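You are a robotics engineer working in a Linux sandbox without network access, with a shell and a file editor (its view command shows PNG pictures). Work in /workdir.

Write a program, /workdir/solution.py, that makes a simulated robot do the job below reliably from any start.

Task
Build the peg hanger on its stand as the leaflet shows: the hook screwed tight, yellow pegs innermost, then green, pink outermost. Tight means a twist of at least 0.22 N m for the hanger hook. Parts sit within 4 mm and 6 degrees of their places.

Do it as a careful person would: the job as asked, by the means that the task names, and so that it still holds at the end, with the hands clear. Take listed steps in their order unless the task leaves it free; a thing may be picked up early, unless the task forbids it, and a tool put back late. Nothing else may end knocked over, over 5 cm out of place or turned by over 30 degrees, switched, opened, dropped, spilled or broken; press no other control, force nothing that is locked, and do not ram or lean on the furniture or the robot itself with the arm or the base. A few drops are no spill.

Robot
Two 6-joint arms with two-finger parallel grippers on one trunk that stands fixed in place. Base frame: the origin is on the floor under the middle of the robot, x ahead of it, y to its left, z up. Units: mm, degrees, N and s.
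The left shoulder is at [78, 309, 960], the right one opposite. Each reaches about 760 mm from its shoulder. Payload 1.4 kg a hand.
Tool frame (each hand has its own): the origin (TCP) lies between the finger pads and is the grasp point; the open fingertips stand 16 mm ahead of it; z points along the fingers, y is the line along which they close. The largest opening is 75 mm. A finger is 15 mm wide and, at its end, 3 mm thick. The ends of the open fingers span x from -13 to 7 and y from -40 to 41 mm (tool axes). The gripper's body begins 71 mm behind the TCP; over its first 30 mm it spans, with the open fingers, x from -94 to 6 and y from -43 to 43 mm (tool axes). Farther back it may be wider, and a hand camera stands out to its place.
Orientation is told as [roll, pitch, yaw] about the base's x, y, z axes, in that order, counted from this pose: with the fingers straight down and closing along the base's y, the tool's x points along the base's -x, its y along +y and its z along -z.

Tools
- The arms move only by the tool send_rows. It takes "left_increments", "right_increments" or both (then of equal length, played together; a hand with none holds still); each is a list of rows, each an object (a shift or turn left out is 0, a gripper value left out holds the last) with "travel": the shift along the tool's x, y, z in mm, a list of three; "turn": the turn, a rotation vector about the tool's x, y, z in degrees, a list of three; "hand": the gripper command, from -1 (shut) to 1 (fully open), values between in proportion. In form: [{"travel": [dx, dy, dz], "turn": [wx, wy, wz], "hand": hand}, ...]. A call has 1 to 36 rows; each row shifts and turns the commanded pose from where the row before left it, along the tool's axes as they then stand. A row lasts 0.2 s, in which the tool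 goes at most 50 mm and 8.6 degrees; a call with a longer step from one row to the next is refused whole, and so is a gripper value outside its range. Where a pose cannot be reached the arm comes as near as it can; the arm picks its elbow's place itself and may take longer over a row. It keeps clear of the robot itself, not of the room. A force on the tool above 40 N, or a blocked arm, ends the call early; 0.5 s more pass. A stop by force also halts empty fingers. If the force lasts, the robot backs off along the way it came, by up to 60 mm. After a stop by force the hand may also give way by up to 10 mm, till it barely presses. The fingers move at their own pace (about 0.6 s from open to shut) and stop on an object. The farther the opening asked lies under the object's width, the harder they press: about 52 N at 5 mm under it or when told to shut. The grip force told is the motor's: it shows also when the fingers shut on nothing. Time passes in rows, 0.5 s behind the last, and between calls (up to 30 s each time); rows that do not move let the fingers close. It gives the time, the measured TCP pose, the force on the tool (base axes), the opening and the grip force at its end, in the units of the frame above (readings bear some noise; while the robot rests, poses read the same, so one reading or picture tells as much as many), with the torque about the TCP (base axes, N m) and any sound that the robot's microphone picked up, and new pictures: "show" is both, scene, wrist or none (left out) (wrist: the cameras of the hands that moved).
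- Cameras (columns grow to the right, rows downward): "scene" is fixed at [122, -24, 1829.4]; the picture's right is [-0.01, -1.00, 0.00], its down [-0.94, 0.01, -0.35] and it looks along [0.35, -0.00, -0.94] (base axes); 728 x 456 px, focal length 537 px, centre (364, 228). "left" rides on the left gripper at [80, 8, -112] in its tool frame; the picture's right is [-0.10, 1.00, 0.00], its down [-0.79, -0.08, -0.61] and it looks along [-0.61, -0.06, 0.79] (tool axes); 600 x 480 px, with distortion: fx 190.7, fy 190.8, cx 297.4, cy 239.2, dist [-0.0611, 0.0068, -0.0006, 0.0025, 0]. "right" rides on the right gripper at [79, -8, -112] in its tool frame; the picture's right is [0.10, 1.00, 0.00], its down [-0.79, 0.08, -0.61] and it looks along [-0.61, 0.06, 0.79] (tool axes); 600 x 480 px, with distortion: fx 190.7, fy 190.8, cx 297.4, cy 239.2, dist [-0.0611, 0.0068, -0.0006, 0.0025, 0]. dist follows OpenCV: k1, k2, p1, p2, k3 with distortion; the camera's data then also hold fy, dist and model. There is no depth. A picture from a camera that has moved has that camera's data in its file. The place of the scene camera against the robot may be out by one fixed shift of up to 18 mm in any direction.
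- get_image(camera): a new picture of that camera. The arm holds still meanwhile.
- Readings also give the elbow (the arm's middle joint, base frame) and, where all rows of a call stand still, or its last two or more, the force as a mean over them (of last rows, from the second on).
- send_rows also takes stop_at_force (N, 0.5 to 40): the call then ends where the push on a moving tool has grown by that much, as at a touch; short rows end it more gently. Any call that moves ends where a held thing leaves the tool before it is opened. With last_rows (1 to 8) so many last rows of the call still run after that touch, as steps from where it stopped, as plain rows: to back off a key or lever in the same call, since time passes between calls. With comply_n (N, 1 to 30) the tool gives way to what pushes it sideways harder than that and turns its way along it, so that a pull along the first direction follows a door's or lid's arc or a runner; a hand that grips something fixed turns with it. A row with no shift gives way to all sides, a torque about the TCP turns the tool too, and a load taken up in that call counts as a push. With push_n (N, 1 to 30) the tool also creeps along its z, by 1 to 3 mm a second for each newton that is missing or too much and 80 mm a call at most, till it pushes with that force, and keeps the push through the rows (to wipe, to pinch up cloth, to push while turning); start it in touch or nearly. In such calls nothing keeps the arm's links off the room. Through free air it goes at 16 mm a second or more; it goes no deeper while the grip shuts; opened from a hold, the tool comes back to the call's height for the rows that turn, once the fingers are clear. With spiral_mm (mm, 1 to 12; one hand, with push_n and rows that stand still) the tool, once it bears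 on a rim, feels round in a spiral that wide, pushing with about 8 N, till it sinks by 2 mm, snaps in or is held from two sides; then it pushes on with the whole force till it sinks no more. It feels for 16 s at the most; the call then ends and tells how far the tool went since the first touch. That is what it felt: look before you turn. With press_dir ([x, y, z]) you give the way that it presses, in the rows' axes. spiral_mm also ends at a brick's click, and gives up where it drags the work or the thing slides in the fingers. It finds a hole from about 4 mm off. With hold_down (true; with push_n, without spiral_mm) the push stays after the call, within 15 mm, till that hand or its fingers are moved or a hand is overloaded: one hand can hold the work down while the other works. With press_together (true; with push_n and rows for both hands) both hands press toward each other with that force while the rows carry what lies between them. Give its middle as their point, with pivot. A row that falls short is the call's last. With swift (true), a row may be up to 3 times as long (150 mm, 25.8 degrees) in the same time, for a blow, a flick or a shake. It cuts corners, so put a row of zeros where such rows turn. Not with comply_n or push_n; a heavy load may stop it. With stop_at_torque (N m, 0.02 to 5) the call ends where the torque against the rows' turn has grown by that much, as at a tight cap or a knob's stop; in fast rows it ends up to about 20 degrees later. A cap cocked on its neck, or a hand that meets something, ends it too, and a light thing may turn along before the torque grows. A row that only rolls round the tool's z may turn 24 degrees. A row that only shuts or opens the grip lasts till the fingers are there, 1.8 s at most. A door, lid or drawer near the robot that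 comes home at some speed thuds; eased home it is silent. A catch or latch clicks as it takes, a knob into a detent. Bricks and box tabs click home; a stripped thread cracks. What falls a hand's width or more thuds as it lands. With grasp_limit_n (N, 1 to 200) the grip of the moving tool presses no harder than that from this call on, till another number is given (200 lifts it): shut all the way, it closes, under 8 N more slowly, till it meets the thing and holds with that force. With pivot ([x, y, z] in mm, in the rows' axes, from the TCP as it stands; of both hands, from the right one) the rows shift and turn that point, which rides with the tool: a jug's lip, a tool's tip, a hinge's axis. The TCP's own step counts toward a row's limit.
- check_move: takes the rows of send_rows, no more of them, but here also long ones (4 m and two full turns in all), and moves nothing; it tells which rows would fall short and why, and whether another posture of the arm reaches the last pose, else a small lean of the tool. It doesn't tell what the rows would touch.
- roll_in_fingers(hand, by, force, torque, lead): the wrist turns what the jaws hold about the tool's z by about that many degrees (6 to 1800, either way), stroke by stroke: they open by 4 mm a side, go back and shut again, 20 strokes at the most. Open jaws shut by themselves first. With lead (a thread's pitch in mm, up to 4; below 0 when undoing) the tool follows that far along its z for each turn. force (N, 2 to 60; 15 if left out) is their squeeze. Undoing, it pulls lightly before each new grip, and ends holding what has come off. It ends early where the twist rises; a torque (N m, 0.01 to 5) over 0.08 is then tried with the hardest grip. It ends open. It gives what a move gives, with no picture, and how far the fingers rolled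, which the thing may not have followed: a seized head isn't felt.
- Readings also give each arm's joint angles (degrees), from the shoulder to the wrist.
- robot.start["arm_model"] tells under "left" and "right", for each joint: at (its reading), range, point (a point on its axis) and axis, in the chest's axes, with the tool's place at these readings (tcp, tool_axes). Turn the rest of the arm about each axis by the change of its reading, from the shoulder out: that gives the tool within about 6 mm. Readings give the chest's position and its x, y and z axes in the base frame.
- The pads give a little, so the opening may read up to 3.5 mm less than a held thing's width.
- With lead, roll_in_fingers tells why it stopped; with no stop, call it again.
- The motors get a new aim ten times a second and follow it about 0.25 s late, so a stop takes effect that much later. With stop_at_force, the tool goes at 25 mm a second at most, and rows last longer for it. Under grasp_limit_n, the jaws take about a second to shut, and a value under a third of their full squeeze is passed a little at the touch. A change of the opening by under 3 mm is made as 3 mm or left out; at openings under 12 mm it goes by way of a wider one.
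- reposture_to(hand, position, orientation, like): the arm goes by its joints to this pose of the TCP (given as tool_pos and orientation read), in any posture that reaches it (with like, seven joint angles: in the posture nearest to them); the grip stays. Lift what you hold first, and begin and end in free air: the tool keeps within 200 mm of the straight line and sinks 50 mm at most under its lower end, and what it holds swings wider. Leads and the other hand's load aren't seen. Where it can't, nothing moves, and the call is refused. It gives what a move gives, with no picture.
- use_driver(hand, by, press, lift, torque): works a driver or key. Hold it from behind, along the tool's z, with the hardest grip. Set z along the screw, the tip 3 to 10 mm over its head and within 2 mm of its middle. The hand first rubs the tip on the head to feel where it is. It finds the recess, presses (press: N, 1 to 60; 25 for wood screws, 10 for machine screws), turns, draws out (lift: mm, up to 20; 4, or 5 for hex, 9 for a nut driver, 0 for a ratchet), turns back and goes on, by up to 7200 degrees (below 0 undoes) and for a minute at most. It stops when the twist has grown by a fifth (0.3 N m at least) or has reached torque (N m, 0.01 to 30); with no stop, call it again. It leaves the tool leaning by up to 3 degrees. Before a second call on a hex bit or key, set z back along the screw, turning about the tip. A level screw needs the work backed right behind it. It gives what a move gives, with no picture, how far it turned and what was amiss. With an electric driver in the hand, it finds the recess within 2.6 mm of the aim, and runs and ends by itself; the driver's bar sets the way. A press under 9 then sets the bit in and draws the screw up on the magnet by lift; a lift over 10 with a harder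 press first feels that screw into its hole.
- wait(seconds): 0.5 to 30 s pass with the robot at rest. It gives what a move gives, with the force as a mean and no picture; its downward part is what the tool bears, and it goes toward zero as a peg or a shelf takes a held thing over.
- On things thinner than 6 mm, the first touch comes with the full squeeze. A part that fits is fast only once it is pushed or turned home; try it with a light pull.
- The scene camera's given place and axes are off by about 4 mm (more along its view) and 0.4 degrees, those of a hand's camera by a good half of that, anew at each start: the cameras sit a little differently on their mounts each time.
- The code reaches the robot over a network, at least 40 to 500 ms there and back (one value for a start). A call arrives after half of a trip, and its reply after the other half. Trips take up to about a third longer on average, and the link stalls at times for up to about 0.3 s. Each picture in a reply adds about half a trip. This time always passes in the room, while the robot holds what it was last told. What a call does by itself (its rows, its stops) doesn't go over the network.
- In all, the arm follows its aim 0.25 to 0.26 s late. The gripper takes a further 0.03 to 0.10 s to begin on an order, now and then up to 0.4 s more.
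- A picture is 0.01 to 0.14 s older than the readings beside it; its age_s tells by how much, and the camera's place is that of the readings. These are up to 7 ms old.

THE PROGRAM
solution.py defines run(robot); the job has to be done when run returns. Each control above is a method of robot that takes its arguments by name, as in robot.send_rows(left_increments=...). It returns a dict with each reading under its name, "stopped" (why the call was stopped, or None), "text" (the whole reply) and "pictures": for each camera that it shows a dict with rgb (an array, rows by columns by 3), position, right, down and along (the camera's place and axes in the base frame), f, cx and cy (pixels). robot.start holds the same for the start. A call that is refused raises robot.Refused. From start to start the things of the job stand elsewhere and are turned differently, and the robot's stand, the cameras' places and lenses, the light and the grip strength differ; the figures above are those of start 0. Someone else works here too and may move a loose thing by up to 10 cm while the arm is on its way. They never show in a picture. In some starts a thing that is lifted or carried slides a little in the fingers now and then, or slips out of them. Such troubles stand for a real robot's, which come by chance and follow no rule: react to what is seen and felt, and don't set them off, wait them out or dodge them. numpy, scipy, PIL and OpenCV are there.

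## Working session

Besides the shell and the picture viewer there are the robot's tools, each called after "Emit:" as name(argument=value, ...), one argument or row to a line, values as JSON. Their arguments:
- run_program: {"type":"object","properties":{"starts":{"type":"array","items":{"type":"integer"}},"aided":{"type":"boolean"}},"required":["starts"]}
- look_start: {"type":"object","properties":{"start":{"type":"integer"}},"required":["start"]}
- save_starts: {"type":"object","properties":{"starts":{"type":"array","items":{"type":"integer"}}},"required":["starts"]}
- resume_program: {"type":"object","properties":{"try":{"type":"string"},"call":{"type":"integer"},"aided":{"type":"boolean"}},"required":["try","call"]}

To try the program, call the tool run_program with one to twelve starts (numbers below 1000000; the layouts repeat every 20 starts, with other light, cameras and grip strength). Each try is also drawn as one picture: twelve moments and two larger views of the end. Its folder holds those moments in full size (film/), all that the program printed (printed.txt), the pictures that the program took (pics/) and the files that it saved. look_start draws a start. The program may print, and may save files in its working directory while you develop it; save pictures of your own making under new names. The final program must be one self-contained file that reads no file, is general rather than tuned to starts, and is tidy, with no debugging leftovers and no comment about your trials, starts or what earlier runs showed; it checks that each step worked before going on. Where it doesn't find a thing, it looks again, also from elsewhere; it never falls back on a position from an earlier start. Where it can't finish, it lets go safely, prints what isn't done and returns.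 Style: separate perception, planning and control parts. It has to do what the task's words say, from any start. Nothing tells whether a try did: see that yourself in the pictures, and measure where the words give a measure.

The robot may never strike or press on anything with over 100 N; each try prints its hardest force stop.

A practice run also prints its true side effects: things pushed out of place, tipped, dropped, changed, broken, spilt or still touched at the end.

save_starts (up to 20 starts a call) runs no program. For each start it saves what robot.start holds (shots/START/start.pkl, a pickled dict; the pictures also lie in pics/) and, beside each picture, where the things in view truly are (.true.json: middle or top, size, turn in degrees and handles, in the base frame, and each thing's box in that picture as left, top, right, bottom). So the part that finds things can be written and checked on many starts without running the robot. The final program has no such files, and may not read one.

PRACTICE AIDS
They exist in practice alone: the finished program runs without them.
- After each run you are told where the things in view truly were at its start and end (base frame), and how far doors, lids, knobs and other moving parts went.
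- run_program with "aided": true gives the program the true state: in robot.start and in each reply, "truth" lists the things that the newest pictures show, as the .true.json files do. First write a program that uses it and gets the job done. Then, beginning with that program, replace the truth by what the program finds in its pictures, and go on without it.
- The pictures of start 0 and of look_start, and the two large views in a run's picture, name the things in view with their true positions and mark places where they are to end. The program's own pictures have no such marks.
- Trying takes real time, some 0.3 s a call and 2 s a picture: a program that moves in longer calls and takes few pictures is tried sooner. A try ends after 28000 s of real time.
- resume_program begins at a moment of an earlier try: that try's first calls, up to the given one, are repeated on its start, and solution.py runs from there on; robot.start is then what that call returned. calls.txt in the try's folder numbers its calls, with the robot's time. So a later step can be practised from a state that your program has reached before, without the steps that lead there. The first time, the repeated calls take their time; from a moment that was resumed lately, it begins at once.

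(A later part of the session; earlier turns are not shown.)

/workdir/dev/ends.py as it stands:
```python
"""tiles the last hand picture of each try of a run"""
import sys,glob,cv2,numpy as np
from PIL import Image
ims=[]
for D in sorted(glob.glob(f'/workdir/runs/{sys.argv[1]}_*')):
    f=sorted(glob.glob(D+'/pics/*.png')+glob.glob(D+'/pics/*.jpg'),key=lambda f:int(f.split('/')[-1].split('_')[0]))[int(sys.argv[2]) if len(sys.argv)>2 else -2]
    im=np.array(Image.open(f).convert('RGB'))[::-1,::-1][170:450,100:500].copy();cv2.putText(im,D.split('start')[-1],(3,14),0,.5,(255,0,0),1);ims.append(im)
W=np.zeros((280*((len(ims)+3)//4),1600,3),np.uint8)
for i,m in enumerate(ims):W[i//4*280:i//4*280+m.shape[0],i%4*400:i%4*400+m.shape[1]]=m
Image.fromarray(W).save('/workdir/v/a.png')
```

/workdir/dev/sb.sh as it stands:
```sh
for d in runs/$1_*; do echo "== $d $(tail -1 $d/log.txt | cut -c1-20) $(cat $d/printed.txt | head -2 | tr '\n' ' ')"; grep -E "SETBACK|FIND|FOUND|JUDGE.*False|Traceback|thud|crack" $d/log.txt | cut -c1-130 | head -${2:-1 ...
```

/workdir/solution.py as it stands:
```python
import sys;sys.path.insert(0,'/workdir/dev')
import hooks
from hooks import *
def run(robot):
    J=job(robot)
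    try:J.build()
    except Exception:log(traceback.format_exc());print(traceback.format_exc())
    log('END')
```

Emit:
run_program(
  starts=[168,169,170,171,172,173,174,175,176,177,178,179],
)

```text
start 168: the program ran to its end; ended at 2181 s after 800 calls; force stops 0; side effects: none; picture: runs/051_start168/film.png
truly, at the start (base frame, mm): hanger hub middle [698.0, 226.0, 765.0], turned -108.0 degrees; hanger arm middle [379.0, 240.0, 761.0], turned -67.0 degrees; hanger arm middle [425.0, 260.0, 761.0], turned -67.0 degrees; hanger arm middle [471.0, 279.0, 761.0], turned -67.0 degrees; hanger arm middle [517.0, 299.0, 761.0], turned -67.0 degrees; hanging peg middle [510.0, -369.0, 797.0], turned -90.0 degrees; hanging peg middle [460.0, -231.0, 797.0], turned -90.0 degrees; hanging peg middle [460.0, -369.0, 797.0], turned -90.0 degrees; hanging peg middle [560.0, -369.0, 797.0], turned -90.0 degrees; hanging peg middle [460.0, -323.0, 797.0], turned -90.0 degrees; hanging peg middle [510.0, -277.0, 797.0], turned -90.0 degrees; hanging peg middle [560.0, -231.0, 797.0], turned -90.0 degrees; hanging peg middle [510.0, -231.0, 797.0], turned -90.0 degrees; hanging peg middle [560.0, -277.0, 797.0], turned -90.0 degrees; hanging peg middle [560.0, -323.0, 797.0], turned -90.0 degrees; hanging peg middle [460.0, -277.0, 797.0], turned -90.0 degrees
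truly, at the end (base frame, mm): hanger hub middle [535.0, 0.0, 850.0], turned -135.0 degrees; hanger arm middle [598.0, 61.0, 848.0], turned 44.0 degrees; hanger arm middle [471.0, -61.0, 848.0], turned -136.0 degrees; hanger arm middle [473.0, 63.0, 848.0], turned 134.0 degrees; hanger arm middle [597.0, -62.0, 848.0], turned -45.0 degrees; hanging peg middle [583.0, -47.0, 830.0], turned -88.0 degrees; hanging peg middle [584.0, 48.0, 830.0], turned -110.0 degrees; hanging peg middle [487.0, 49.0, 830.0], turned -76.0 degrees; hanging peg middle [486.0, -47.0, 830.0], turned -76.0 degrees; hanging peg middle [458.0, 78.0, 830.0], turned -65.0 degrees; hanging peg middle [458.0, -75.0, 830.0], turned -119.0 degrees; hanging peg middle [611.0, -76.0, 830.0], turned -100.0 degrees; hanging peg middle [612.0, 76.0, 830.0], turned -121.0 degrees; hanging peg middle [430.0, 106.0, 830.0], turned -92.0 degrees; hanging peg middle [639.0, -104.0, 830.0], turned -107.0 degrees; hanging peg middle [641.0, 104.0, 830.0], turned -90.0 degrees

start 169: the program ran to its end; ended at 2220 s after 772 calls; force stops 0; side effects: none; picture: runs/051_start169/film.png
truly, at the start (base frame, mm): hanger hub middle [718.0, 238.0, 765.0], turned -112.0 degrees; hanger arm middle [402.0, 309.0, 761.0], turned -117.0 degrees; hanger arm middle [446.0, 286.0, 761.0], turned -117.0 degrees; hanger arm middle [491.0, 263.0, 761.0], turned -117.0 degrees; hanger arm middle [535.0, 240.0, 761.0], turned -117.0 degrees; hanging peg middle [510.0, -369.0, 797.0], turned -90.0 degrees; hanging peg middle [460.0, -231.0, 797.0], turned -90.0 degrees; hanging peg middle [460.0, -369.0, 797.0], turned -90.0 degrees; hanging peg middle [560.0, -369.0, 797.0], turned -90.0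 degrees; hanging peg middle [460.0, -323.0, 797.0], turned -90.0 degrees; hanging peg middle [510.0, -277.0, 797.0], turned -90.0 degrees; hanging peg middle [560.0, -231.0, 797.0], turned -90.0 degrees; hanging peg middle [510.0, -231.0, 797.0], turned -90.0 degrees; hanging peg middle [560.0, -277.0, 797.0], turned -90.0 degrees; hanging peg middle [560.0, -323.0, 797.0], turned -90.0 degrees; hanging peg middle [460.0, -277.0, 797.0], turned -90.0 degrees
truly, at the end (base frame, mm): hanger hub middle [535.0, 0.0, 850.0], turned -136.0 degrees; hanger arm middle [596.0, -64.0, 848.0], turned -46.0 degrees; hanger arm middle [471.0, -61.0, 848.0], turned -136.0 degrees; hanger arm middle [599.0, 60.0, 848.0], turned 44.0 degrees; hanger arm middle [473.0, 62.0, 848.0], turned 134.0 degrees; hanging peg middle [582.0, -50.0, 830.0], turned -91.0 degrees; hanging peg middle [585.0, 47.0, 830.0], turned -90.0 degrees; hanging peg middle [486.0, -48.0, 830.0], turned -88.0 degrees; hanging peg middle [488.0, 49.0, 830.0], turned -54.0 degrees; hanging peg middle [457.0, -75.0, 830.0], turned -73.0 degrees; hanging peg middle [609.0, -79.0, 830.0], turned -17.0 degrees; hanging peg middle [460.0, 77.0, 830.0], turned -93.0 degrees; hanging peg middle [613.0, 74.0, 830.0], turned -109.0 degrees; hanging peg middle [637.0, -108.0, 830.0], turned -112.0 degrees; hanging peg middle [431.0, 106.0, 830.0], turned -78.0 degrees; hanging peg middle [643.0, 102.0, 830.0], turned -90.0 degrees

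start 170: the program ran to its end; ended at 2033 s after 745 calls; force stops 0; side effects: none; picture: runs/051_start170/film.png
truly, at the start (base frame, mm): hanger hub middle [536.0, 104.0, 765.0], turned -84.0 degrees; hanger arm middle [394.0, 306.0, 761.0], turned -85.0 degrees; hanger arm middle [444.0, 310.0, 761.0], turned -85.0 degrees; hanger arm middle [493.0, 314.0, 761.0], turned -85.0 degrees; hanger arm middle [543.0, 318.0, 761.0], turned -85.0 degrees; hanging peg middle [510.0, -369.0, 797.0], turned -90.0 degrees; hanging peg middle [460.0, -231.0, 797.0], turned -90.0 degrees; hanging peg middle [460.0, -369.0, 797.0], turned -90.0 degrees; hanging peg middle [560.0, -369.0, 797.0], turned -90.0 degrees; hanging peg middle [460.0, -323.0, 797.0], turned -90.0 degrees; hanging peg middle [510.0, -277.0, 797.0], turned -90.0 degrees; hanging peg middle [560.0, -231.0, 797.0], turned -90.0 degrees; hanging peg middle [510.0, -231.0, 797.0], turned -90.0 degrees; hanging peg middle [560.0, -277.0, 797.0], turned -90.0 degrees; hanging peg middle [560.0, -323.0, 797.0], turned -90.0 degrees; hanging peg middle [460.0, -277.0, 797.0], turned -90.0 degrees
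truly, at the end (base frame, mm): hanger hub middle [535.0, 0.0, 850.0], turned -135.0 degrees; hanger arm middle [472.0, -62.0, 848.0], turned -135.0 degrees; hanger arm middle [598.0, 61.0, 848.0], turned 44.0 degrees; hanger arm middle [473.0, 62.0, 848.0], turned 135.0 degrees; hanger arm middle [595.0, -63.0, 848.0], turned -46.0 degrees; hanging peg middle [487.0, 48.0, 830.0], turned -121.0 degrees; hanging peg middle [583.0, 47.0, 830.0], turned -105.0 degrees; hanging peg middle [485.0, -47.0, 830.0], turned -60.0 degrees; hanging peg middle [582.0, -49.0, 830.0], turned -92.0 degrees; hanging peg middle [457.0, -76.0, 830.0], turned -88.0 degrees; hanging peg middle [459.0, 77.0, 830.0], turned -59.0 degrees; hanging peg middle [610.0, -78.0, 830.0], turned -107.0 degrees; hanging peg middle [611.0, 76.0, 830.0], turned -105.0 degrees; hanging peg middle [430.0, 105.0, 830.0], turned -120.0 degrees; hanging peg middle [637.0, -107.0, 830.0], turned -121.0 degrees; hanging peg middle [641.0, 103.0, 830.0], turned -92.0 degrees

start 171: the program ran to its end; ended at 2288 s after 755 calls; force stops 0; side effects: none; picture: runs/051_start171/film.png
truly, at the start (base frame, mm): hanger hub middle [596.0, 220.0, 765.0], turned -91.0 degrees; hanger arm middle [361.0, 341.0, 761.0], turned -93.0 degrees; hanger arm middle [411.0, 339.0, 761.0], turned -93.0 degrees; hanger arm middle [461.0, 337.0, 761.0], turned -93.0 degrees; hanger arm middle [511.0, 334.0, 761.0], turned -93.0 degrees; hanging peg middle [510.0, -369.0, 797.0], turned -90.0 degrees; hanging peg middle [460.0, -231.0, 797.0], turned -90.0 degrees; hanging peg middle [460.0, -369.0, 797.0], turned -90.0 degrees; hanging peg middle [560.0, -369.0, 797.0], turned -90.0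 degrees; hanging peg middle [460.0, -323.0, 797.0], turned -90.0 degrees; hanging peg middle [510.0, -277.0, 797.0], turned -90.0 degrees; hanging peg middle [560.0, -231.0, 797.0], turned -90.0 degrees; hanging peg middle [510.0, -231.0, 797.0], turned -90.0 degrees; hanging peg middle [560.0, -277.0, 797.0], turned -90.0 degrees; hanging peg middle [560.0, -323.0, 797.0], turned -90.0 degrees; hanging peg middle [460.0, -277.0, 797.0], turned -90.0 degrees
truly, at the end (base frame, mm): hanger hub middle [535.0, 0.0, 850.0], turned -134.0 degrees; hanger arm middle [471.0, 61.0, 848.0], turned 136.0 degrees; hanger arm middle [596.0, 63.0, 848.0], turned 46.0 degrees; hanger arm middle [473.0, -63.0, 848.0], turned -134.0 degrees; hanger arm middle [597.0, -62.0, 848.0], turned -45.0 degrees; hanging peg middle [582.0, -48.0, 830.0], turned -67.0 degrees; hanging peg middle [582.0, 49.0, 830.0], turned -88.0 degrees; hanging peg middle [486.0, -49.0, 830.0], turned -72.0 degrees; hanging peg middle [486.0, 48.0, 830.0], turned -14.0 degrees; hanging peg middle [459.0, -77.0, 830.0], turned -87.0 degrees; hanging peg middle [457.0, 75.0, 830.0], turned -119.0 degrees; hanging peg middle [611.0, -76.0, 830.0], turned -105.0 degrees; hanging peg middle [611.0, 77.0, 830.0], turned -104.0 degrees; hanging peg middle [427.0, 103.0, 830.0], turned -42.0 degrees; hanging peg middle [640.0, -104.0, 830.0], turned -119.0 degrees; hanging peg middle [638.0, 106.0, 830.0], turned -106.0 degrees

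start 172: the program ran to its end; ended at 2088 s after 725 calls; force stops 0; side effects: none; picture: runs/051_start172/film.png
truly, at the start (base frame, mm): hanger hub middle [653.0, 266.0, 765.0], turned -107.0 degrees; hanger arm middle [397.0, 194.0, 761.0], turned -88.0 degrees; hanger arm middle [447.0, 196.0, 761.0], turned -88.0 degrees; hanger arm middle [497.0, 198.0, 761.0], turned -88.0 degrees; hanger arm middle [547.0, 200.0, 761.0], turned -88.0 degrees; hanging peg middle [510.0, -369.0, 797.0], turned -90.0 degrees; hanging peg middle [460.0, -231.0, 797.0], turned -90.0 degrees; hanging peg middle [460.0, -369.0, 797.0], turned -90.0 degrees; hanging peg middle [560.0, -369.0, 797.0], turned -90.0 degrees; hanging peg middle [460.0, -323.0, 797.0], turned -90.0 degrees; hanging peg middle [510.0, -277.0, 797.0], turned -90.0 degrees; hanging peg middle [560.0, -231.0, 797.0], turned -90.0 degrees; hanging peg middle [510.0, -231.0, 797.0], turned -90.0 degrees; hanging peg middle [560.0, -277.0, 797.0], turned -90.0 degrees; hanging peg middle [560.0, -323.0, 797.0], turned -90.0 degrees; hanging peg middle [460.0, -277.0, 797.0], turned -90.0 degrees
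truly, at the end (base frame, mm): hanger hub middle [535.0, 0.0, 850.0], turned -134.0 degrees; hanger arm middle [473.0, -62.0, 848.0], turned -134.0 degrees; hanger arm middle [596.0, -63.0, 848.0], turned -46.0 degrees; hanger arm middle [472.0, 62.0, 848.0], turned 136.0 degrees; hanger arm middle [597.0, 63.0, 848.0], turned 46.0 degrees; hanging peg middle [486.0, -49.0, 830.0], turned -124.0 degrees; hanging peg middle [582.0, 49.0, 830.0], turned -82.0 degrees; hanging peg middle [486.0, 48.0, 830.0], turned -75.0 degrees; hanging peg middle [582.0, -49.0, 830.0], turned -109.0 degrees; hanging peg middle [458.0, 76.0, 830.0], turned -121.0 degrees; hanging peg middle [460.0, -77.0, 830.0], turned -28.0 degrees; hanging peg middle [610.0, -77.0, 830.0], turned -44.0 degrees; hanging peg middle [610.0, 77.0, 830.0], turned -115.0 degrees; hanging peg middle [430.0, -105.0, 830.0], turned -89.0 degrees; hanging peg middle [637.0, -107.0, 830.0], turned -136.0 degrees; hanging peg middle [639.0, 107.0, 830.0], turned -102.0 degrees

start 173: the program ran to its end; ended at 2139 s after 767 calls; force stops 0; side effects: none; picture: runs/051_start173/film.png
truly, at the start (base frame, mm): hanger hub middle [691.0, 239.0, 765.0], turned -93.0 degrees; hanger arm middle [400.0, 203.0, 761.0], turned -74.0 degrees; hanger arm middle [448.0, 217.0, 761.0], turned -74.0 degrees; hanger arm middle [496.0, 231.0, 761.0], turned -74.0 degrees; hanger arm middle [544.0, 245.0, 761.0], turned -74.0 degrees; hanging peg middle [510.0, -369.0, 797.0], turned -90.0 degrees; hanging peg middle [460.0, -231.0, 797.0], turned -90.0 degrees; hanging peg middle [460.0, -369.0, 797.0], turned -90.0 degrees; hanging peg middle [560.0, -369.0, 797.0], turned -90.0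 degrees; hanging peg middle [460.0, -323.0, 797.0], turned -90.0 degrees; hanging peg middle [510.0, -277.0, 797.0], turned -90.0 degrees; hanging peg middle [560.0, -231.0, 797.0], turned -90.0 degrees; hanging peg middle [510.0, -231.0, 797.0], turned -90.0 degrees; hanging peg middle [560.0, -277.0, 797.0], turned -90.0 degrees; hanging peg middle [560.0, -323.0, 797.0], turned -90.0 degrees; hanging peg middle [460.0, -277.0, 797.0], turned -90.0 degrees
truly, at the end (base frame, mm): hanger hub middle [535.0, 0.0, 850.0], turned -134.0 degrees; hanger arm middle [597.0, 62.0, 848.0], turned 45.0 degrees; hanger arm middle [596.0, -63.0, 848.0], turned -46.0 degrees; hanger arm middle [472.0, 60.0, 848.0], turned 136.0 degrees; hanger arm middle [474.0, -64.0, 848.0], turned -134.0 degrees; hanging peg middle [582.0, -49.0, 830.0], turned -111.0 degrees; hanging peg middle [583.0, 48.0, 830.0], turned -85.0 degrees; hanging peg middle [486.0, 47.0, 830.0], turned -96.0 degrees; hanging peg middle [488.0, -49.0, 830.0], turned -104.0 degrees; hanging peg middle [457.0, 74.0, 830.0], turned -87.0 degrees; hanging peg middle [461.0, -78.0, 830.0], turned -136.0 degrees; hanging peg middle [611.0, -77.0, 830.0], turned -136.0 degrees; hanging peg middle [610.0, 77.0, 830.0], turned -134.0 degrees; hanging peg middle [638.0, -107.0, 830.0], turned -138.0 degrees; hanging peg middle [428.0, 101.0, 830.0], turned -119.0 degrees; hanging peg middle [639.0, 105.0, 830.0], turned -89.0 degrees

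start 174: the program ran to its end; ended at 1962 s after 721 calls; force stops 0; side effects: none; picture: runs/051_start174/film.png
truly, at the start (base frame, mm): hanger hub middle [695.0, 260.0, 765.0], turned -82.0 degrees; hanger arm middle [384.0, 160.0, 761.0], turned -67.0 degrees; hanger arm middle [430.0, 180.0, 761.0], turned -67.0 degrees; hanger arm middle [477.0, 199.0, 761.0], turned -67.0 degrees; hanger arm middle [523.0, 218.0, 761.0], turned -67.0 degrees; hanging peg middle [510.0, -369.0, 797.0], turned -90.0 degrees; hanging peg middle [460.0, -231.0, 797.0], turned -90.0 degrees; hanging peg middle [460.0, -369.0, 797.0], turned -90.0 degrees; hanging peg middle [560.0, -369.0, 797.0], turned -90.0 degrees; hanging peg middle [460.0, -323.0, 797.0], turned -90.0 degrees; hanging peg middle [510.0, -277.0, 797.0], turned -90.0 degrees; hanging peg middle [560.0, -231.0, 797.0], turned -90.0 degrees; hanging peg middle [510.0, -231.0, 797.0], turned -90.0 degrees; hanging peg middle [560.0, -277.0, 797.0], turned -90.0 degrees; hanging peg middle [560.0, -323.0, 797.0], turned -90.0 degrees; hanging peg middle [460.0, -277.0, 797.0], turned -90.0 degrees
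truly, at the end (base frame, mm): hanger hub middle [535.0, 0.0, 850.0], turned -134.0 degrees; hanger arm middle [473.0, -63.0, 848.0], turned -134.0 degrees; hanger arm middle [597.0, 62.0, 848.0], turned 45.0 degrees; hanger arm middle [597.0, -62.0, 848.0], turned -45.0 degrees; hanger arm middle [472.0, 61.0, 848.0], turned 136.0 degrees; hanging peg middle [583.0, -48.0, 830.0], turned -63.0 degrees; hanging peg middle [583.0, 48.0, 830.0], turned -91.0 degrees; hanging peg middle [487.0, -49.0, 830.0], turned -58.0 degrees; hanging peg middle [486.0, 48.0, 830.0], turned -105.0 degrees; hanging peg middle [459.0, -78.0, 830.0], turned -86.0 degrees; hanging peg middle [611.0, -77.0, 830.0], turned -78.0 degrees; hanging peg middle [457.0, 76.0, 830.0], turned -105.0 degrees; hanging peg middle [611.0, 77.0, 830.0], turned -109.0 degrees; hanging peg middle [639.0, -105.0, 830.0], turned -136.0 degrees; hanging peg middle [430.0, -105.0, 830.0], turned -136.0 degrees; hanging peg middle [639.0, 105.0, 830.0], turned -89.0 degrees

start 175: the program ran to its end; ended at 2171 s after 749 calls; force stops 0; side effects: none; picture: runs/051_start175/film.png
truly, at the start (base frame, mm): hanger hub middle [660.0, 101.0, 765.0], turned -94.0 degrees; hanger arm middle [416.0, 307.0, 761.0], turned -103.0 degrees; hanger arm middle [465.0, 295.0, 761.0], turned -103.0 degrees; hanger arm middle [514.0, 284.0, 761.0], turned -103.0 degrees; hanger arm middle [562.0, 273.0, 761.0], turned -103.0 degrees; hanging peg middle [510.0, -369.0, 797.0], turned -90.0 degrees; hanging peg middle [460.0, -231.0, 797.0], turned -90.0 degrees; hanging peg middle [460.0, -369.0, 797.0], turned -90.0 degrees; hanging peg middle [560.0, -369.0, 797.0], turned -90.0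 degrees; hanging peg middle [460.0, -323.0, 797.0], turned -90.0 degrees; hanging peg middle [510.0, -277.0, 797.0], turned -90.0 degrees; hanging peg middle [560.0, -231.0, 797.0], turned -90.0 degrees; hanging peg middle [510.0, -231.0, 797.0], turned -90.0 degrees; hanging peg middle [560.0, -277.0, 797.0], turned -90.0 degrees; hanging peg middle [560.0, -323.0, 797.0], turned -90.0 degrees; hanging peg middle [460.0, -277.0, 797.0], turned -90.0 degrees
truly, at the end (base frame, mm): hanger hub middle [535.0, 0.0, 850.0], turned -135.0 degrees; hanger arm middle [597.0, 62.0, 848.0], turned 45.0 degrees; hanger arm middle [472.0, 61.0, 848.0], turned 136.0 degrees; hanger arm middle [597.0, -62.0, 848.0], turned -45.0 degrees; hanger arm middle [473.0, -63.0, 848.0], turned -134.0 degrees; hanging peg middle [583.0, -48.0, 830.0], turned -75.0 degrees; hanging peg middle [583.0, 48.0, 830.0], turned -90.0 degrees; hanging peg middle [488.0, -49.0, 830.0], turned -87.0 degrees; hanging peg middle [486.0, 47.0, 830.0], turned -102.0 degrees; hanging peg middle [459.0, -77.0, 830.0], turned -88.0 degrees; hanging peg middle [611.0, -76.0, 830.0], turned -32.0 degrees; hanging peg middle [457.0, 76.0, 830.0], turned -105.0 degrees; hanging peg middle [611.0, 76.0, 830.0], turned -102.0 degrees; hanging peg middle [428.0, 103.0, 830.0], turned -120.0 degrees; hanging peg middle [639.0, -105.0, 830.0], turned -120.0 degrees; hanging peg middle [639.0, 105.0, 830.0], turned -87.0 degrees

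start 176: the program ran to its end; ended at 2192 s after 792 calls; force stops 0; side effects: none; picture: runs/051_start176/film.png
truly, at the start (base frame, mm): hanger hub middle [549.0, 135.0, 765.0], turned -90.0 degrees; hanger arm middle [404.0, 348.0, 761.0], turned -110.0 degrees; hanger arm middle [451.0, 331.0, 761.0], turned -110.0 degrees; hanger arm middle [499.0, 315.0, 761.0], turned -110.0 degrees; hanger arm middle [546.0, 298.0, 761.0], turned -110.0 degrees; hanging peg middle [510.0, -369.0, 797.0], turned -90.0 degrees; hanging peg middle [460.0, -231.0, 797.0], turned -90.0 degrees; hanging peg middle [460.0, -369.0, 797.0], turned -90.0 degrees; hanging peg middle [560.0, -369.0, 797.0], turned -90.0 degrees; hanging peg middle [460.0, -323.0, 797.0], turned -90.0 degrees; hanging peg middle [510.0, -277.0, 797.0], turned -90.0 degrees; hanging peg middle [560.0, -231.0, 797.0], turned -90.0 degrees; hanging peg middle [510.0, -231.0, 797.0], turned -90.0 degrees; hanging peg middle [560.0, -277.0, 797.0], turned -90.0 degrees; hanging peg middle [560.0, -323.0, 797.0], turned -90.0 degrees; hanging peg middle [460.0, -277.0, 797.0], turned -90.0 degrees
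truly, at the end (base frame, mm): hanger hub middle [535.0, 0.0, 850.0], turned -134.0 degrees; hanger arm middle [596.0, -63.0, 848.0], turned -46.0 degrees; hanger arm middle [596.0, 63.0, 848.0], turned 46.0 degrees; hanger arm middle [471.0, 61.0, 848.0], turned 136.0 degrees; hanger arm middle [473.0, -63.0, 848.0], turned -134.0 degrees; hanging peg middle [583.0, -48.0, 830.0], turned -122.0 degrees; hanging peg middle [583.0, 49.0, 830.0], turned -86.0 degrees; hanging peg middle [488.0, -49.0, 830.0], turned -92.0 degrees; hanging peg middle [485.0, 47.0, 830.0], turned -56.0 degrees; hanging peg middle [459.0, -77.0, 830.0], turned -69.0 degrees; hanging peg middle [610.0, -78.0, 830.0], turned -103.0 degrees; hanging peg middle [456.0, 75.0, 830.0], turned -93.0 degrees; hanging peg middle [611.0, 78.0, 830.0], turned -122.0 degrees; hanging peg middle [428.0, 102.0, 830.0], turned -50.0 degrees; hanging peg middle [638.0, -106.0, 830.0], turned -136.0 degrees; hanging peg middle [639.0, 106.0, 830.0], turned -83.0 degrees

start 177: the program ran to its end; ended at 2053 s after 740 calls; force stops 0; side effects: none; picture: runs/051_start177/film.png
truly, at the start (base frame, mm): hanger hub middle [782.0, 181.0, 765.0], turned -89.0 degrees; hanger arm middle [372.0, 231.0, 761.0], turned -111.0 degrees; hanger arm middle [418.0, 213.0, 761.0], turned -111.0 degrees; hanger arm middle [465.0, 195.0, 761.0], turned -111.0 degrees; hanger arm middle [512.0, 177.0, 761.0], turned -111.0 degrees; hanging peg middle [510.0, -369.0, 797.0], turned -90.0 degrees; hanging peg middle [460.0, -231.0, 797.0], turned -90.0 degrees; hanging peg middle [460.0, -369.0, 797.0], turned -90.0 degrees; hanging peg middle [560.0, -369.0, 797.0], turned -90.0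 degrees; hanging peg middle [460.0, -323.0, 797.0], turned -90.0 degrees; hanging peg middle [510.0, -277.0, 797.0], turned -90.0 degrees; hanging peg middle [560.0, -231.0, 797.0], turned -90.0 degrees; hanging peg middle [510.0, -231.0, 797.0], turned -90.0 degrees; hanging peg middle [560.0, -277.0, 797.0], turned -90.0 degrees; hanging peg middle [560.0, -323.0, 797.0], turned -90.0 degrees; hanging peg middle [460.0, -277.0, 797.0], turned -90.0 degrees
truly, at the end (base frame, mm): hanger hub middle [535.0, 0.0, 850.0], turned -133.0 degrees; hanger arm middle [470.0, 59.0, 848.0], turned 137.0 degrees; hanger arm middle [595.0, 64.0, 848.0], turned 47.0 degrees; hanger arm middle [475.0, -64.0, 848.0], turned -133.0 degrees; hanger arm middle [599.0, -61.0, 848.0], turned -43.0 degrees; hanging peg middle [489.0, -50.0, 830.0], turned -87.0 degrees; hanging peg middle [582.0, 49.0, 830.0], turned -88.0 degrees; hanging peg middle [485.0, 46.0, 830.0], turned -75.0 degrees; hanging peg middle [585.0, -47.0, 830.0], turned -103.0 degrees; hanging peg middle [456.0, 73.0, 830.0], turned -106.0 degrees; hanging peg middle [461.0, -79.0, 830.0], turned -27.0 degrees; hanging peg middle [613.0, -74.0, 830.0], turned -88.0 degrees; hanging peg middle [609.0, 79.0, 830.0], turned -102.0 degrees; hanging peg middle [434.0, -108.0, 830.0], turned -89.0 degrees; hanging peg middle [426.0, 100.0, 830.0], turned -118.0 degrees; hanging peg middle [637.0, 108.0, 830.0], turned -103.0 degrees

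start 178: the program ran to its end; ended at 2462 s after 787 calls; force stops 0; side effects: none; picture: runs/051_start178/film.png
truly, at the start (base frame, mm): hanger hub middle [626.0, 252.0, 765.0], turned -76.0 degrees; hanger arm middle [393.0, 287.0, 761.0], turned -108.0 degrees; hanger arm middle [440.0, 271.0, 761.0], turned -108.0 degrees; hanger arm middle [488.0, 255.0, 761.0], turned -108.0 degrees; hanger arm middle [535.0, 240.0, 761.0], turned -108.0 degrees; hanging peg middle [510.0, -369.0, 797.0], turned -90.0 degrees; hanging peg middle [460.0, -231.0, 797.0], turned -90.0 degrees; hanging peg middle [460.0, -369.0, 797.0], turned -90.0 degrees; hanging peg middle [560.0, -369.0, 797.0], turned -90.0 degrees; hanging peg middle [460.0, -323.0, 797.0], turned -90.0 degrees; hanging peg middle [510.0, -277.0, 797.0], turned -90.0 degrees; hanging peg middle [560.0, -231.0, 797.0], turned -90.0 degrees; hanging peg middle [510.0, -231.0, 797.0], turned -90.0 degrees; hanging peg middle [560.0, -277.0, 797.0], turned -90.0 degrees; hanging peg middle [560.0, -323.0, 797.0], turned -90.0 degrees; hanging peg middle [460.0, -277.0, 797.0], turned -90.0 degrees
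truly, at the end (base frame, mm): hanger hub middle [535.0, 0.0, 850.0], turned -135.0 degrees; hanger arm middle [596.0, -62.0, 848.0], turned -46.0 degrees; hanger arm middle [472.0, 62.0, 848.0], turned 136.0 degrees; hanger arm middle [597.0, 63.0, 848.0], turned 45.0 degrees; hanger arm middle [473.0, -62.0, 848.0], turned -135.0 degrees; hanging peg middle [487.0, -48.0, 830.0], turned -108.0 degrees; hanging peg middle [584.0, 49.0, 830.0], turned -91.0 degrees; hanging peg middle [486.0, 48.0, 830.0], turned -73.0 degrees; hanging peg middle [583.0, -48.0, 830.0], turned -79.0 degrees; hanging peg middle [458.0, 77.0, 830.0], turned -87.0 degrees; hanging peg middle [459.0, -77.0, 830.0], turned -87.0 degrees; hanging peg middle [611.0, -77.0, 830.0], turned -153.0 degrees; hanging peg middle [611.0, 78.0, 830.0], turned -99.0 degrees; hanging peg middle [431.0, -105.0, 830.0], turned -151.0 degrees; hanging peg middle [638.0, -105.0, 830.0], turned -137.0 degrees; hanging peg middle [639.0, 106.0, 830.0], turned -107.0 degrees

start 179: the program ran to its end; ended at 2125 s after 763 calls; force stops 0; side effects: none; picture: runs/051_start179/film.png
truly, at the start (base frame, mm): hanger hub middle [692.0, 205.0, 765.0], turned -109.0 degrees; hanger arm middle [409.0, 189.0, 761.0], turned -51.0 degrees; hanger arm middle [448.0, 220.0, 761.0], turned -51.0 degrees; hanger arm middle [486.0, 252.0, 761.0], turned -51.0 degrees; hanger arm middle [525.0, 284.0, 761.0], turned -51.0 degrees; hanging peg middle [510.0, -369.0, 797.0], turned -90.0 degrees; hanging peg middle [460.0, -231.0, 797.0], turned -90.0 degrees; hanging peg middle [460.0, -369.0, 797.0], turned -90.0 degrees; hanging peg middle [560.0, -369.0, 797.0], turned -90.0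 degrees; hanging peg middle [460.0, -323.0, 797.0], turned -90.0 degrees; hanging peg middle [510.0, -277.0, 797.0], turned -90.0 degrees; hanging peg middle [560.0, -231.0, 797.0], turned -90.0 degrees; hanging peg middle [510.0, -231.0, 797.0], turned -90.0 degrees; hanging peg middle [560.0, -277.0, 797.0], turned -90.0 degrees; hanging peg middle [560.0, -323.0, 797.0], turned -90.0 degrees; hanging peg middle [460.0, -277.0, 797.0], turned -90.0 degrees
truly, at the end (base frame, mm): hanger hub middle [535.0, 0.0, 850.0], turned -134.0 degrees; hanger arm middle [473.0, -63.0, 848.0], turned -134.0 degrees; hanger arm middle [597.0, 63.0, 848.0], turned 46.0 degrees; hanger arm middle [595.0, -64.0, 848.0], turned -47.0 degrees; hanger arm middle [472.0, 61.0, 848.0], turned 136.0 degrees; hanging peg middle [583.0, -49.0, 830.0], turned -79.0 degrees; hanging peg middle [583.0, 49.0, 830.0], turned -90.0 degrees; hanging peg middle [486.0, 48.0, 830.0], turned -103.0 degrees; hanging peg middle [488.0, -48.0, 830.0], turned -121.0 degrees; hanging peg middle [459.0, -77.0, 830.0], turned -91.0 degrees; hanging peg middle [610.0, -78.0, 830.0], turned -109.0 degrees; hanging peg middle [457.0, 76.0, 830.0], turned -75.0 degrees; hanging peg middle [611.0, 77.0, 830.0], turned -120.0 degrees; hanging peg middle [429.0, 104.0, 830.0], turned -91.0 degrees; hanging peg middle [635.0, -107.0, 830.0], turned -139.0 degrees; hanging peg middle [639.0, 105.0, 830.0], turned -91.0 degrees
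```

```bash
cd /workdir && bash dev/sb.sh 051 && for d in runs/051_*; do grep -E "\] pull" $d/log.txt | tail -1; done; python3 dev/ends.py 051; python3 dev/build.py && wc -l solution.py && cp solution.py solution_051.py && diff solution_046.py solution_051.py
```

```text
== runs/051_start168 [2181] END 
== runs/051_start169 [2220] END 
[86] FOUND white hub [650.11 303.67 739.86] [-0.  0.  1.] -19.44 
[86] SETBACK the white hub is not where it was
== runs/051_start170 [2033] END 
== runs/051_start171 [2288] END 
== runs/051_start172 [2088] END 
== runs/051_start173 [2139] END 
[78] FOUND white hub [643.55 152.21 739.99] [ 0. -0.  1.] -1.04 
[78] SETBACK the white hub is not where it was
== runs/051_start174 [1962] END 
== runs/051_start175 [2171] END 
== runs/051_start176 [2192] END 
== runs/051_start177 [2053] END 
== runs/051_start178 [2462] END 
== runs/051_start179 [2125] END 
[78] FOUND white hub [599.78 194.01 740.13] [ 0. -0.  1.] -17.82 
[78] SETBACK the white hub is not where it was
[1175] pull 0.57 7.30
[1247] pull 0.52 43.70
[1123] pull 0.53 43.80
[1262] pull 0.54 43.90
[1107] pull 0.52 44.00
[1194] pull 0.52 6.90
[1024] pull 0.53 43.90
[1215] pull 0.52 43.90
[1226] pull 0.51 43.90
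[1165] pull 0.56 43.80
[1407] pull 0.54 43.80
[1165] pull 0.54 43.90
/workdir/solution.py 2439 lines; longest 139
2439 solution.py
1040a1041,1048
>     def pinched(self, thing):
>         """A thing's pose once the fingers shut on it from above: they set a leaning arm up on its edge."""
>         place = self.pose(thing)
>         if thing.part is not ARM or thing.holder or abs(place[2, 1]) < 0.75:
>             return place
>         x, y, middle = unit(place[:3, 0] * (1, 1, 0)), np.sign(place[2, 1]) * Z, -ARM_THICK / 2 * Z
>         return pose(np.c_[x, y, np.cross(x, y)], apply(place, middle)) @ at(*-middle)
> 
1338c1346
<         if abs(y[2]) < (0.45 if across is Z else 0.3):
---
>         if abs(y[2]) < 0.3:
1397,1398c1405,1407
<     """The shift to where an empty hand waits before a grasp and after it: upward and toward the wrist."""
<     return 40 * unit(Z - tools[..., :3, 2])
---
>     """The shift to where an empty hand waits before a grasp and after it: along the pads, upward and toward the wrist."""
>     across = tools[..., :3, 1]
>     return 40 * unit(Z - across * across[..., 2:] - tools[..., :3, 2])
1410,1412c1419,1421
<     down = tilt < 85
<     low, high = tools[down], tools[down]
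<     high[:, :3, 3] += way_out(np.broadcast_to(depths, down.shape)[down], low)
---
>     usable = (tilt < 85) | (np.abs(tools[..., 2, 1]) > 0.95)
>     low, high = tools[usable], tools[usable]
>     high[:, :3, 3] += way_out(np.broadcast_to(depths, usable.shape)[usable], low)
1416c1425
<     comfort = np.minimum(room, 20) / 25 - np.maximum(tilt[down] - 35, 0) / 40 - stretch / 5
---
>     comfort = np.minimum(room, 20) / 25 - np.maximum(tilt[usable] - 35, 0) / 40 - stretch / 5
1418c1427
<     scores[down] = np.where(room > 0, comfort, -np.inf)
---
>     scores[usable] = np.where(room > 0, comfort, -np.inf)
1498c1507
<         tool, obstacles = self.world.pose(thing) @ grasp.tool, Obstacles(self.world)
---
>         tool, obstacles = self.world.pinched(thing) @ grasp.tool, Obstacles(self.world)
1518c1527
<             lying = part.rests + [self.world.pose(thing) for thing in things if not (thing.seat or thing.holder)]
---
>             lying = part.rests + [self.world.pinched(thing) for thing in things if not (thing.seat or thing.holder)]
1524c1533
<         starts = [Station(thing.seat, self.world.pose(thing), thing) for thing in things]
---
>         starts = [Station(thing.seat, self.world.pinched(thing), thing) for thing in things]
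1969c1978
<             with noting_snags(carry, world.pose(carry.thing)):
---
>             with noting_snags(carry, world.pinched(carry.thing)):
2265c2274
<         planned, seat = world.pose(thing) @ grasp.tool, thing.seat
---
>         planned, seat = world.pinched(thing) @ grasp.tool, thing.seat
2273c2282
<             goal = world.pose(thing) @ grasp.tool
---
>             goal = world.pinched(thing) @ grasp.tool
2288,2289c2297
<         place, jacobian = world.locate(thing)
<         tool = hand.tool()
---
>         place, tool = world.pinched(thing), hand.tool()
2291c2299
<         world.put(thing, centred, spread(1.2, 2), (place, jacobian), hand.limb)
---
>         world.put(thing, centred, spread(1.2, 2), world.locate(thing), hand.limb)
```

View /workdir/v/a.png

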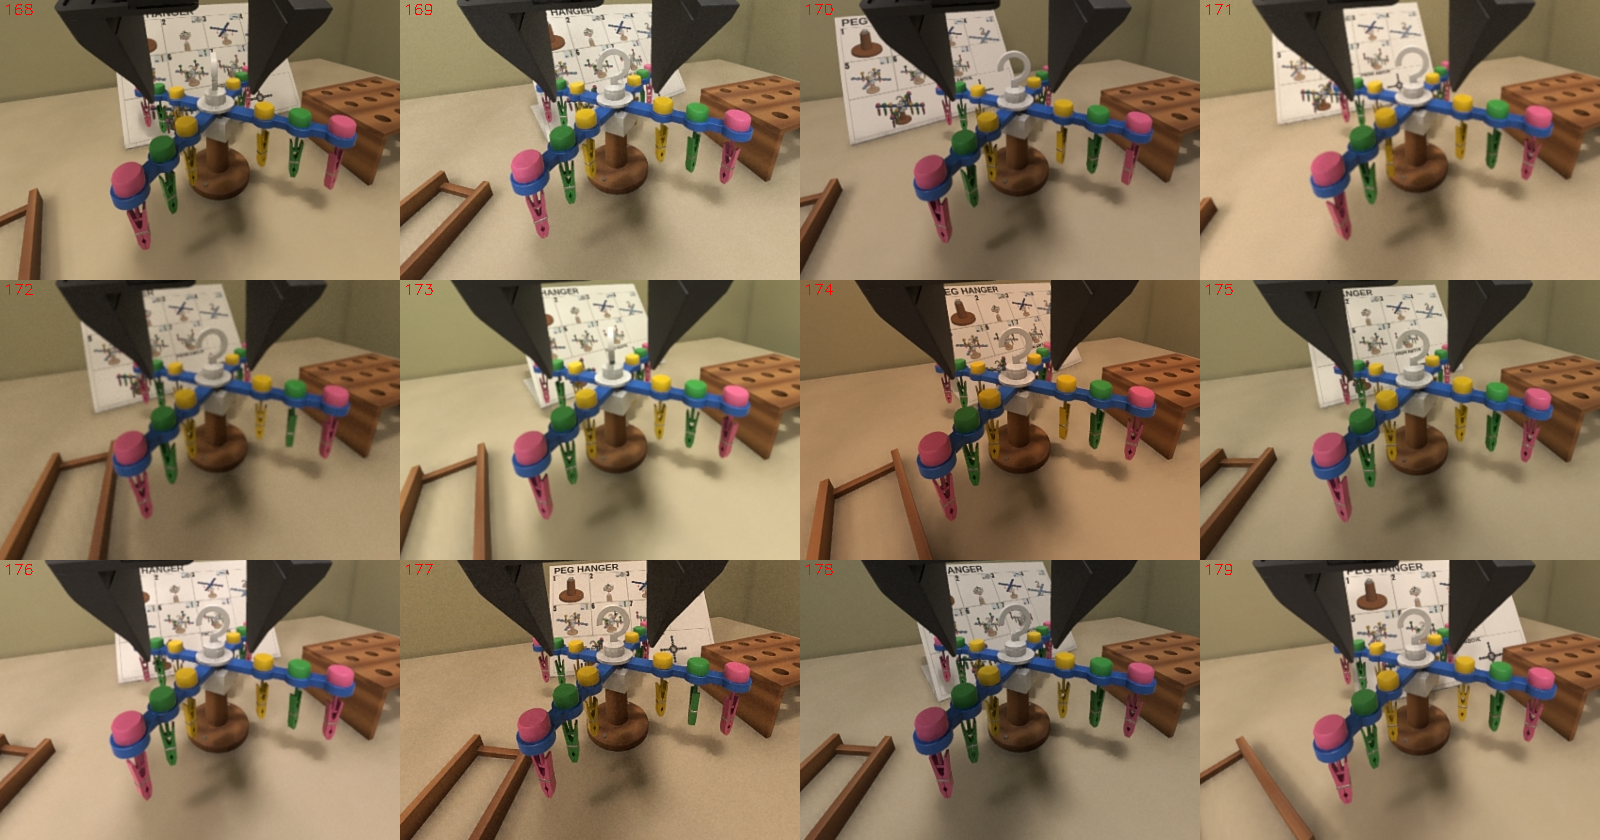

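```bash
cd /workdir && cmp solution.py solution_051.py && python3 -m pyflakes solution.py 2>&1 | head; grep -nE "LOG|TRACE|NOTE|DUMP|open\(|pickle|truth|imwrite|/workdir" solution.py | head; sed -n 1,40p solution.py; tail -5 solution.py
```

```text
python3.13: No module named pyflakes
"""Builds the peg hanger on its stand: hub, four arms, hook, then the pegs by colour.

Lengths are in mm and angles in degrees.  A pose is a 4 x 4 matrix.  A twist is a shift
and a rotation vector, both along the outer frame's axes and about the body's own origin.
"""
import collections
import contextlib
import functools
import itertools
from dataclasses import dataclass, field

import cv2
import numpy as np
from scipy.spatial import ConvexHull, cKDTree
from scipy.spatial.transform import Rotation

# ======================================================================================
# Geometry
# ======================================================================================

X, Y, Z = np.eye(3)
RAD = np.pi / 180


def rot(vector):
    return Rotation.from_rotvec(np.asarray(vector, float) * RAD).as_matrix()


def pose(rotation=np.eye(3), position=(0, 0, 0)):
    matrix = np.eye(4)
    matrix[:3, :3], matrix[:3, 3] = rotation, position
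    return matrix


def at(x=0.0, y=0.0, z=0.0, yaw=0.0):
    return pose(rot(yaw * Z), (x, y, z))


def inverse(matrix):
    return pose(matrix[:3, :3].T, -matrix[:3, :3].T @ matrix[:3, 3])
        raise Setback(f"the {thing} does not go in")


def run(robot):
    Job(robot).build()
```

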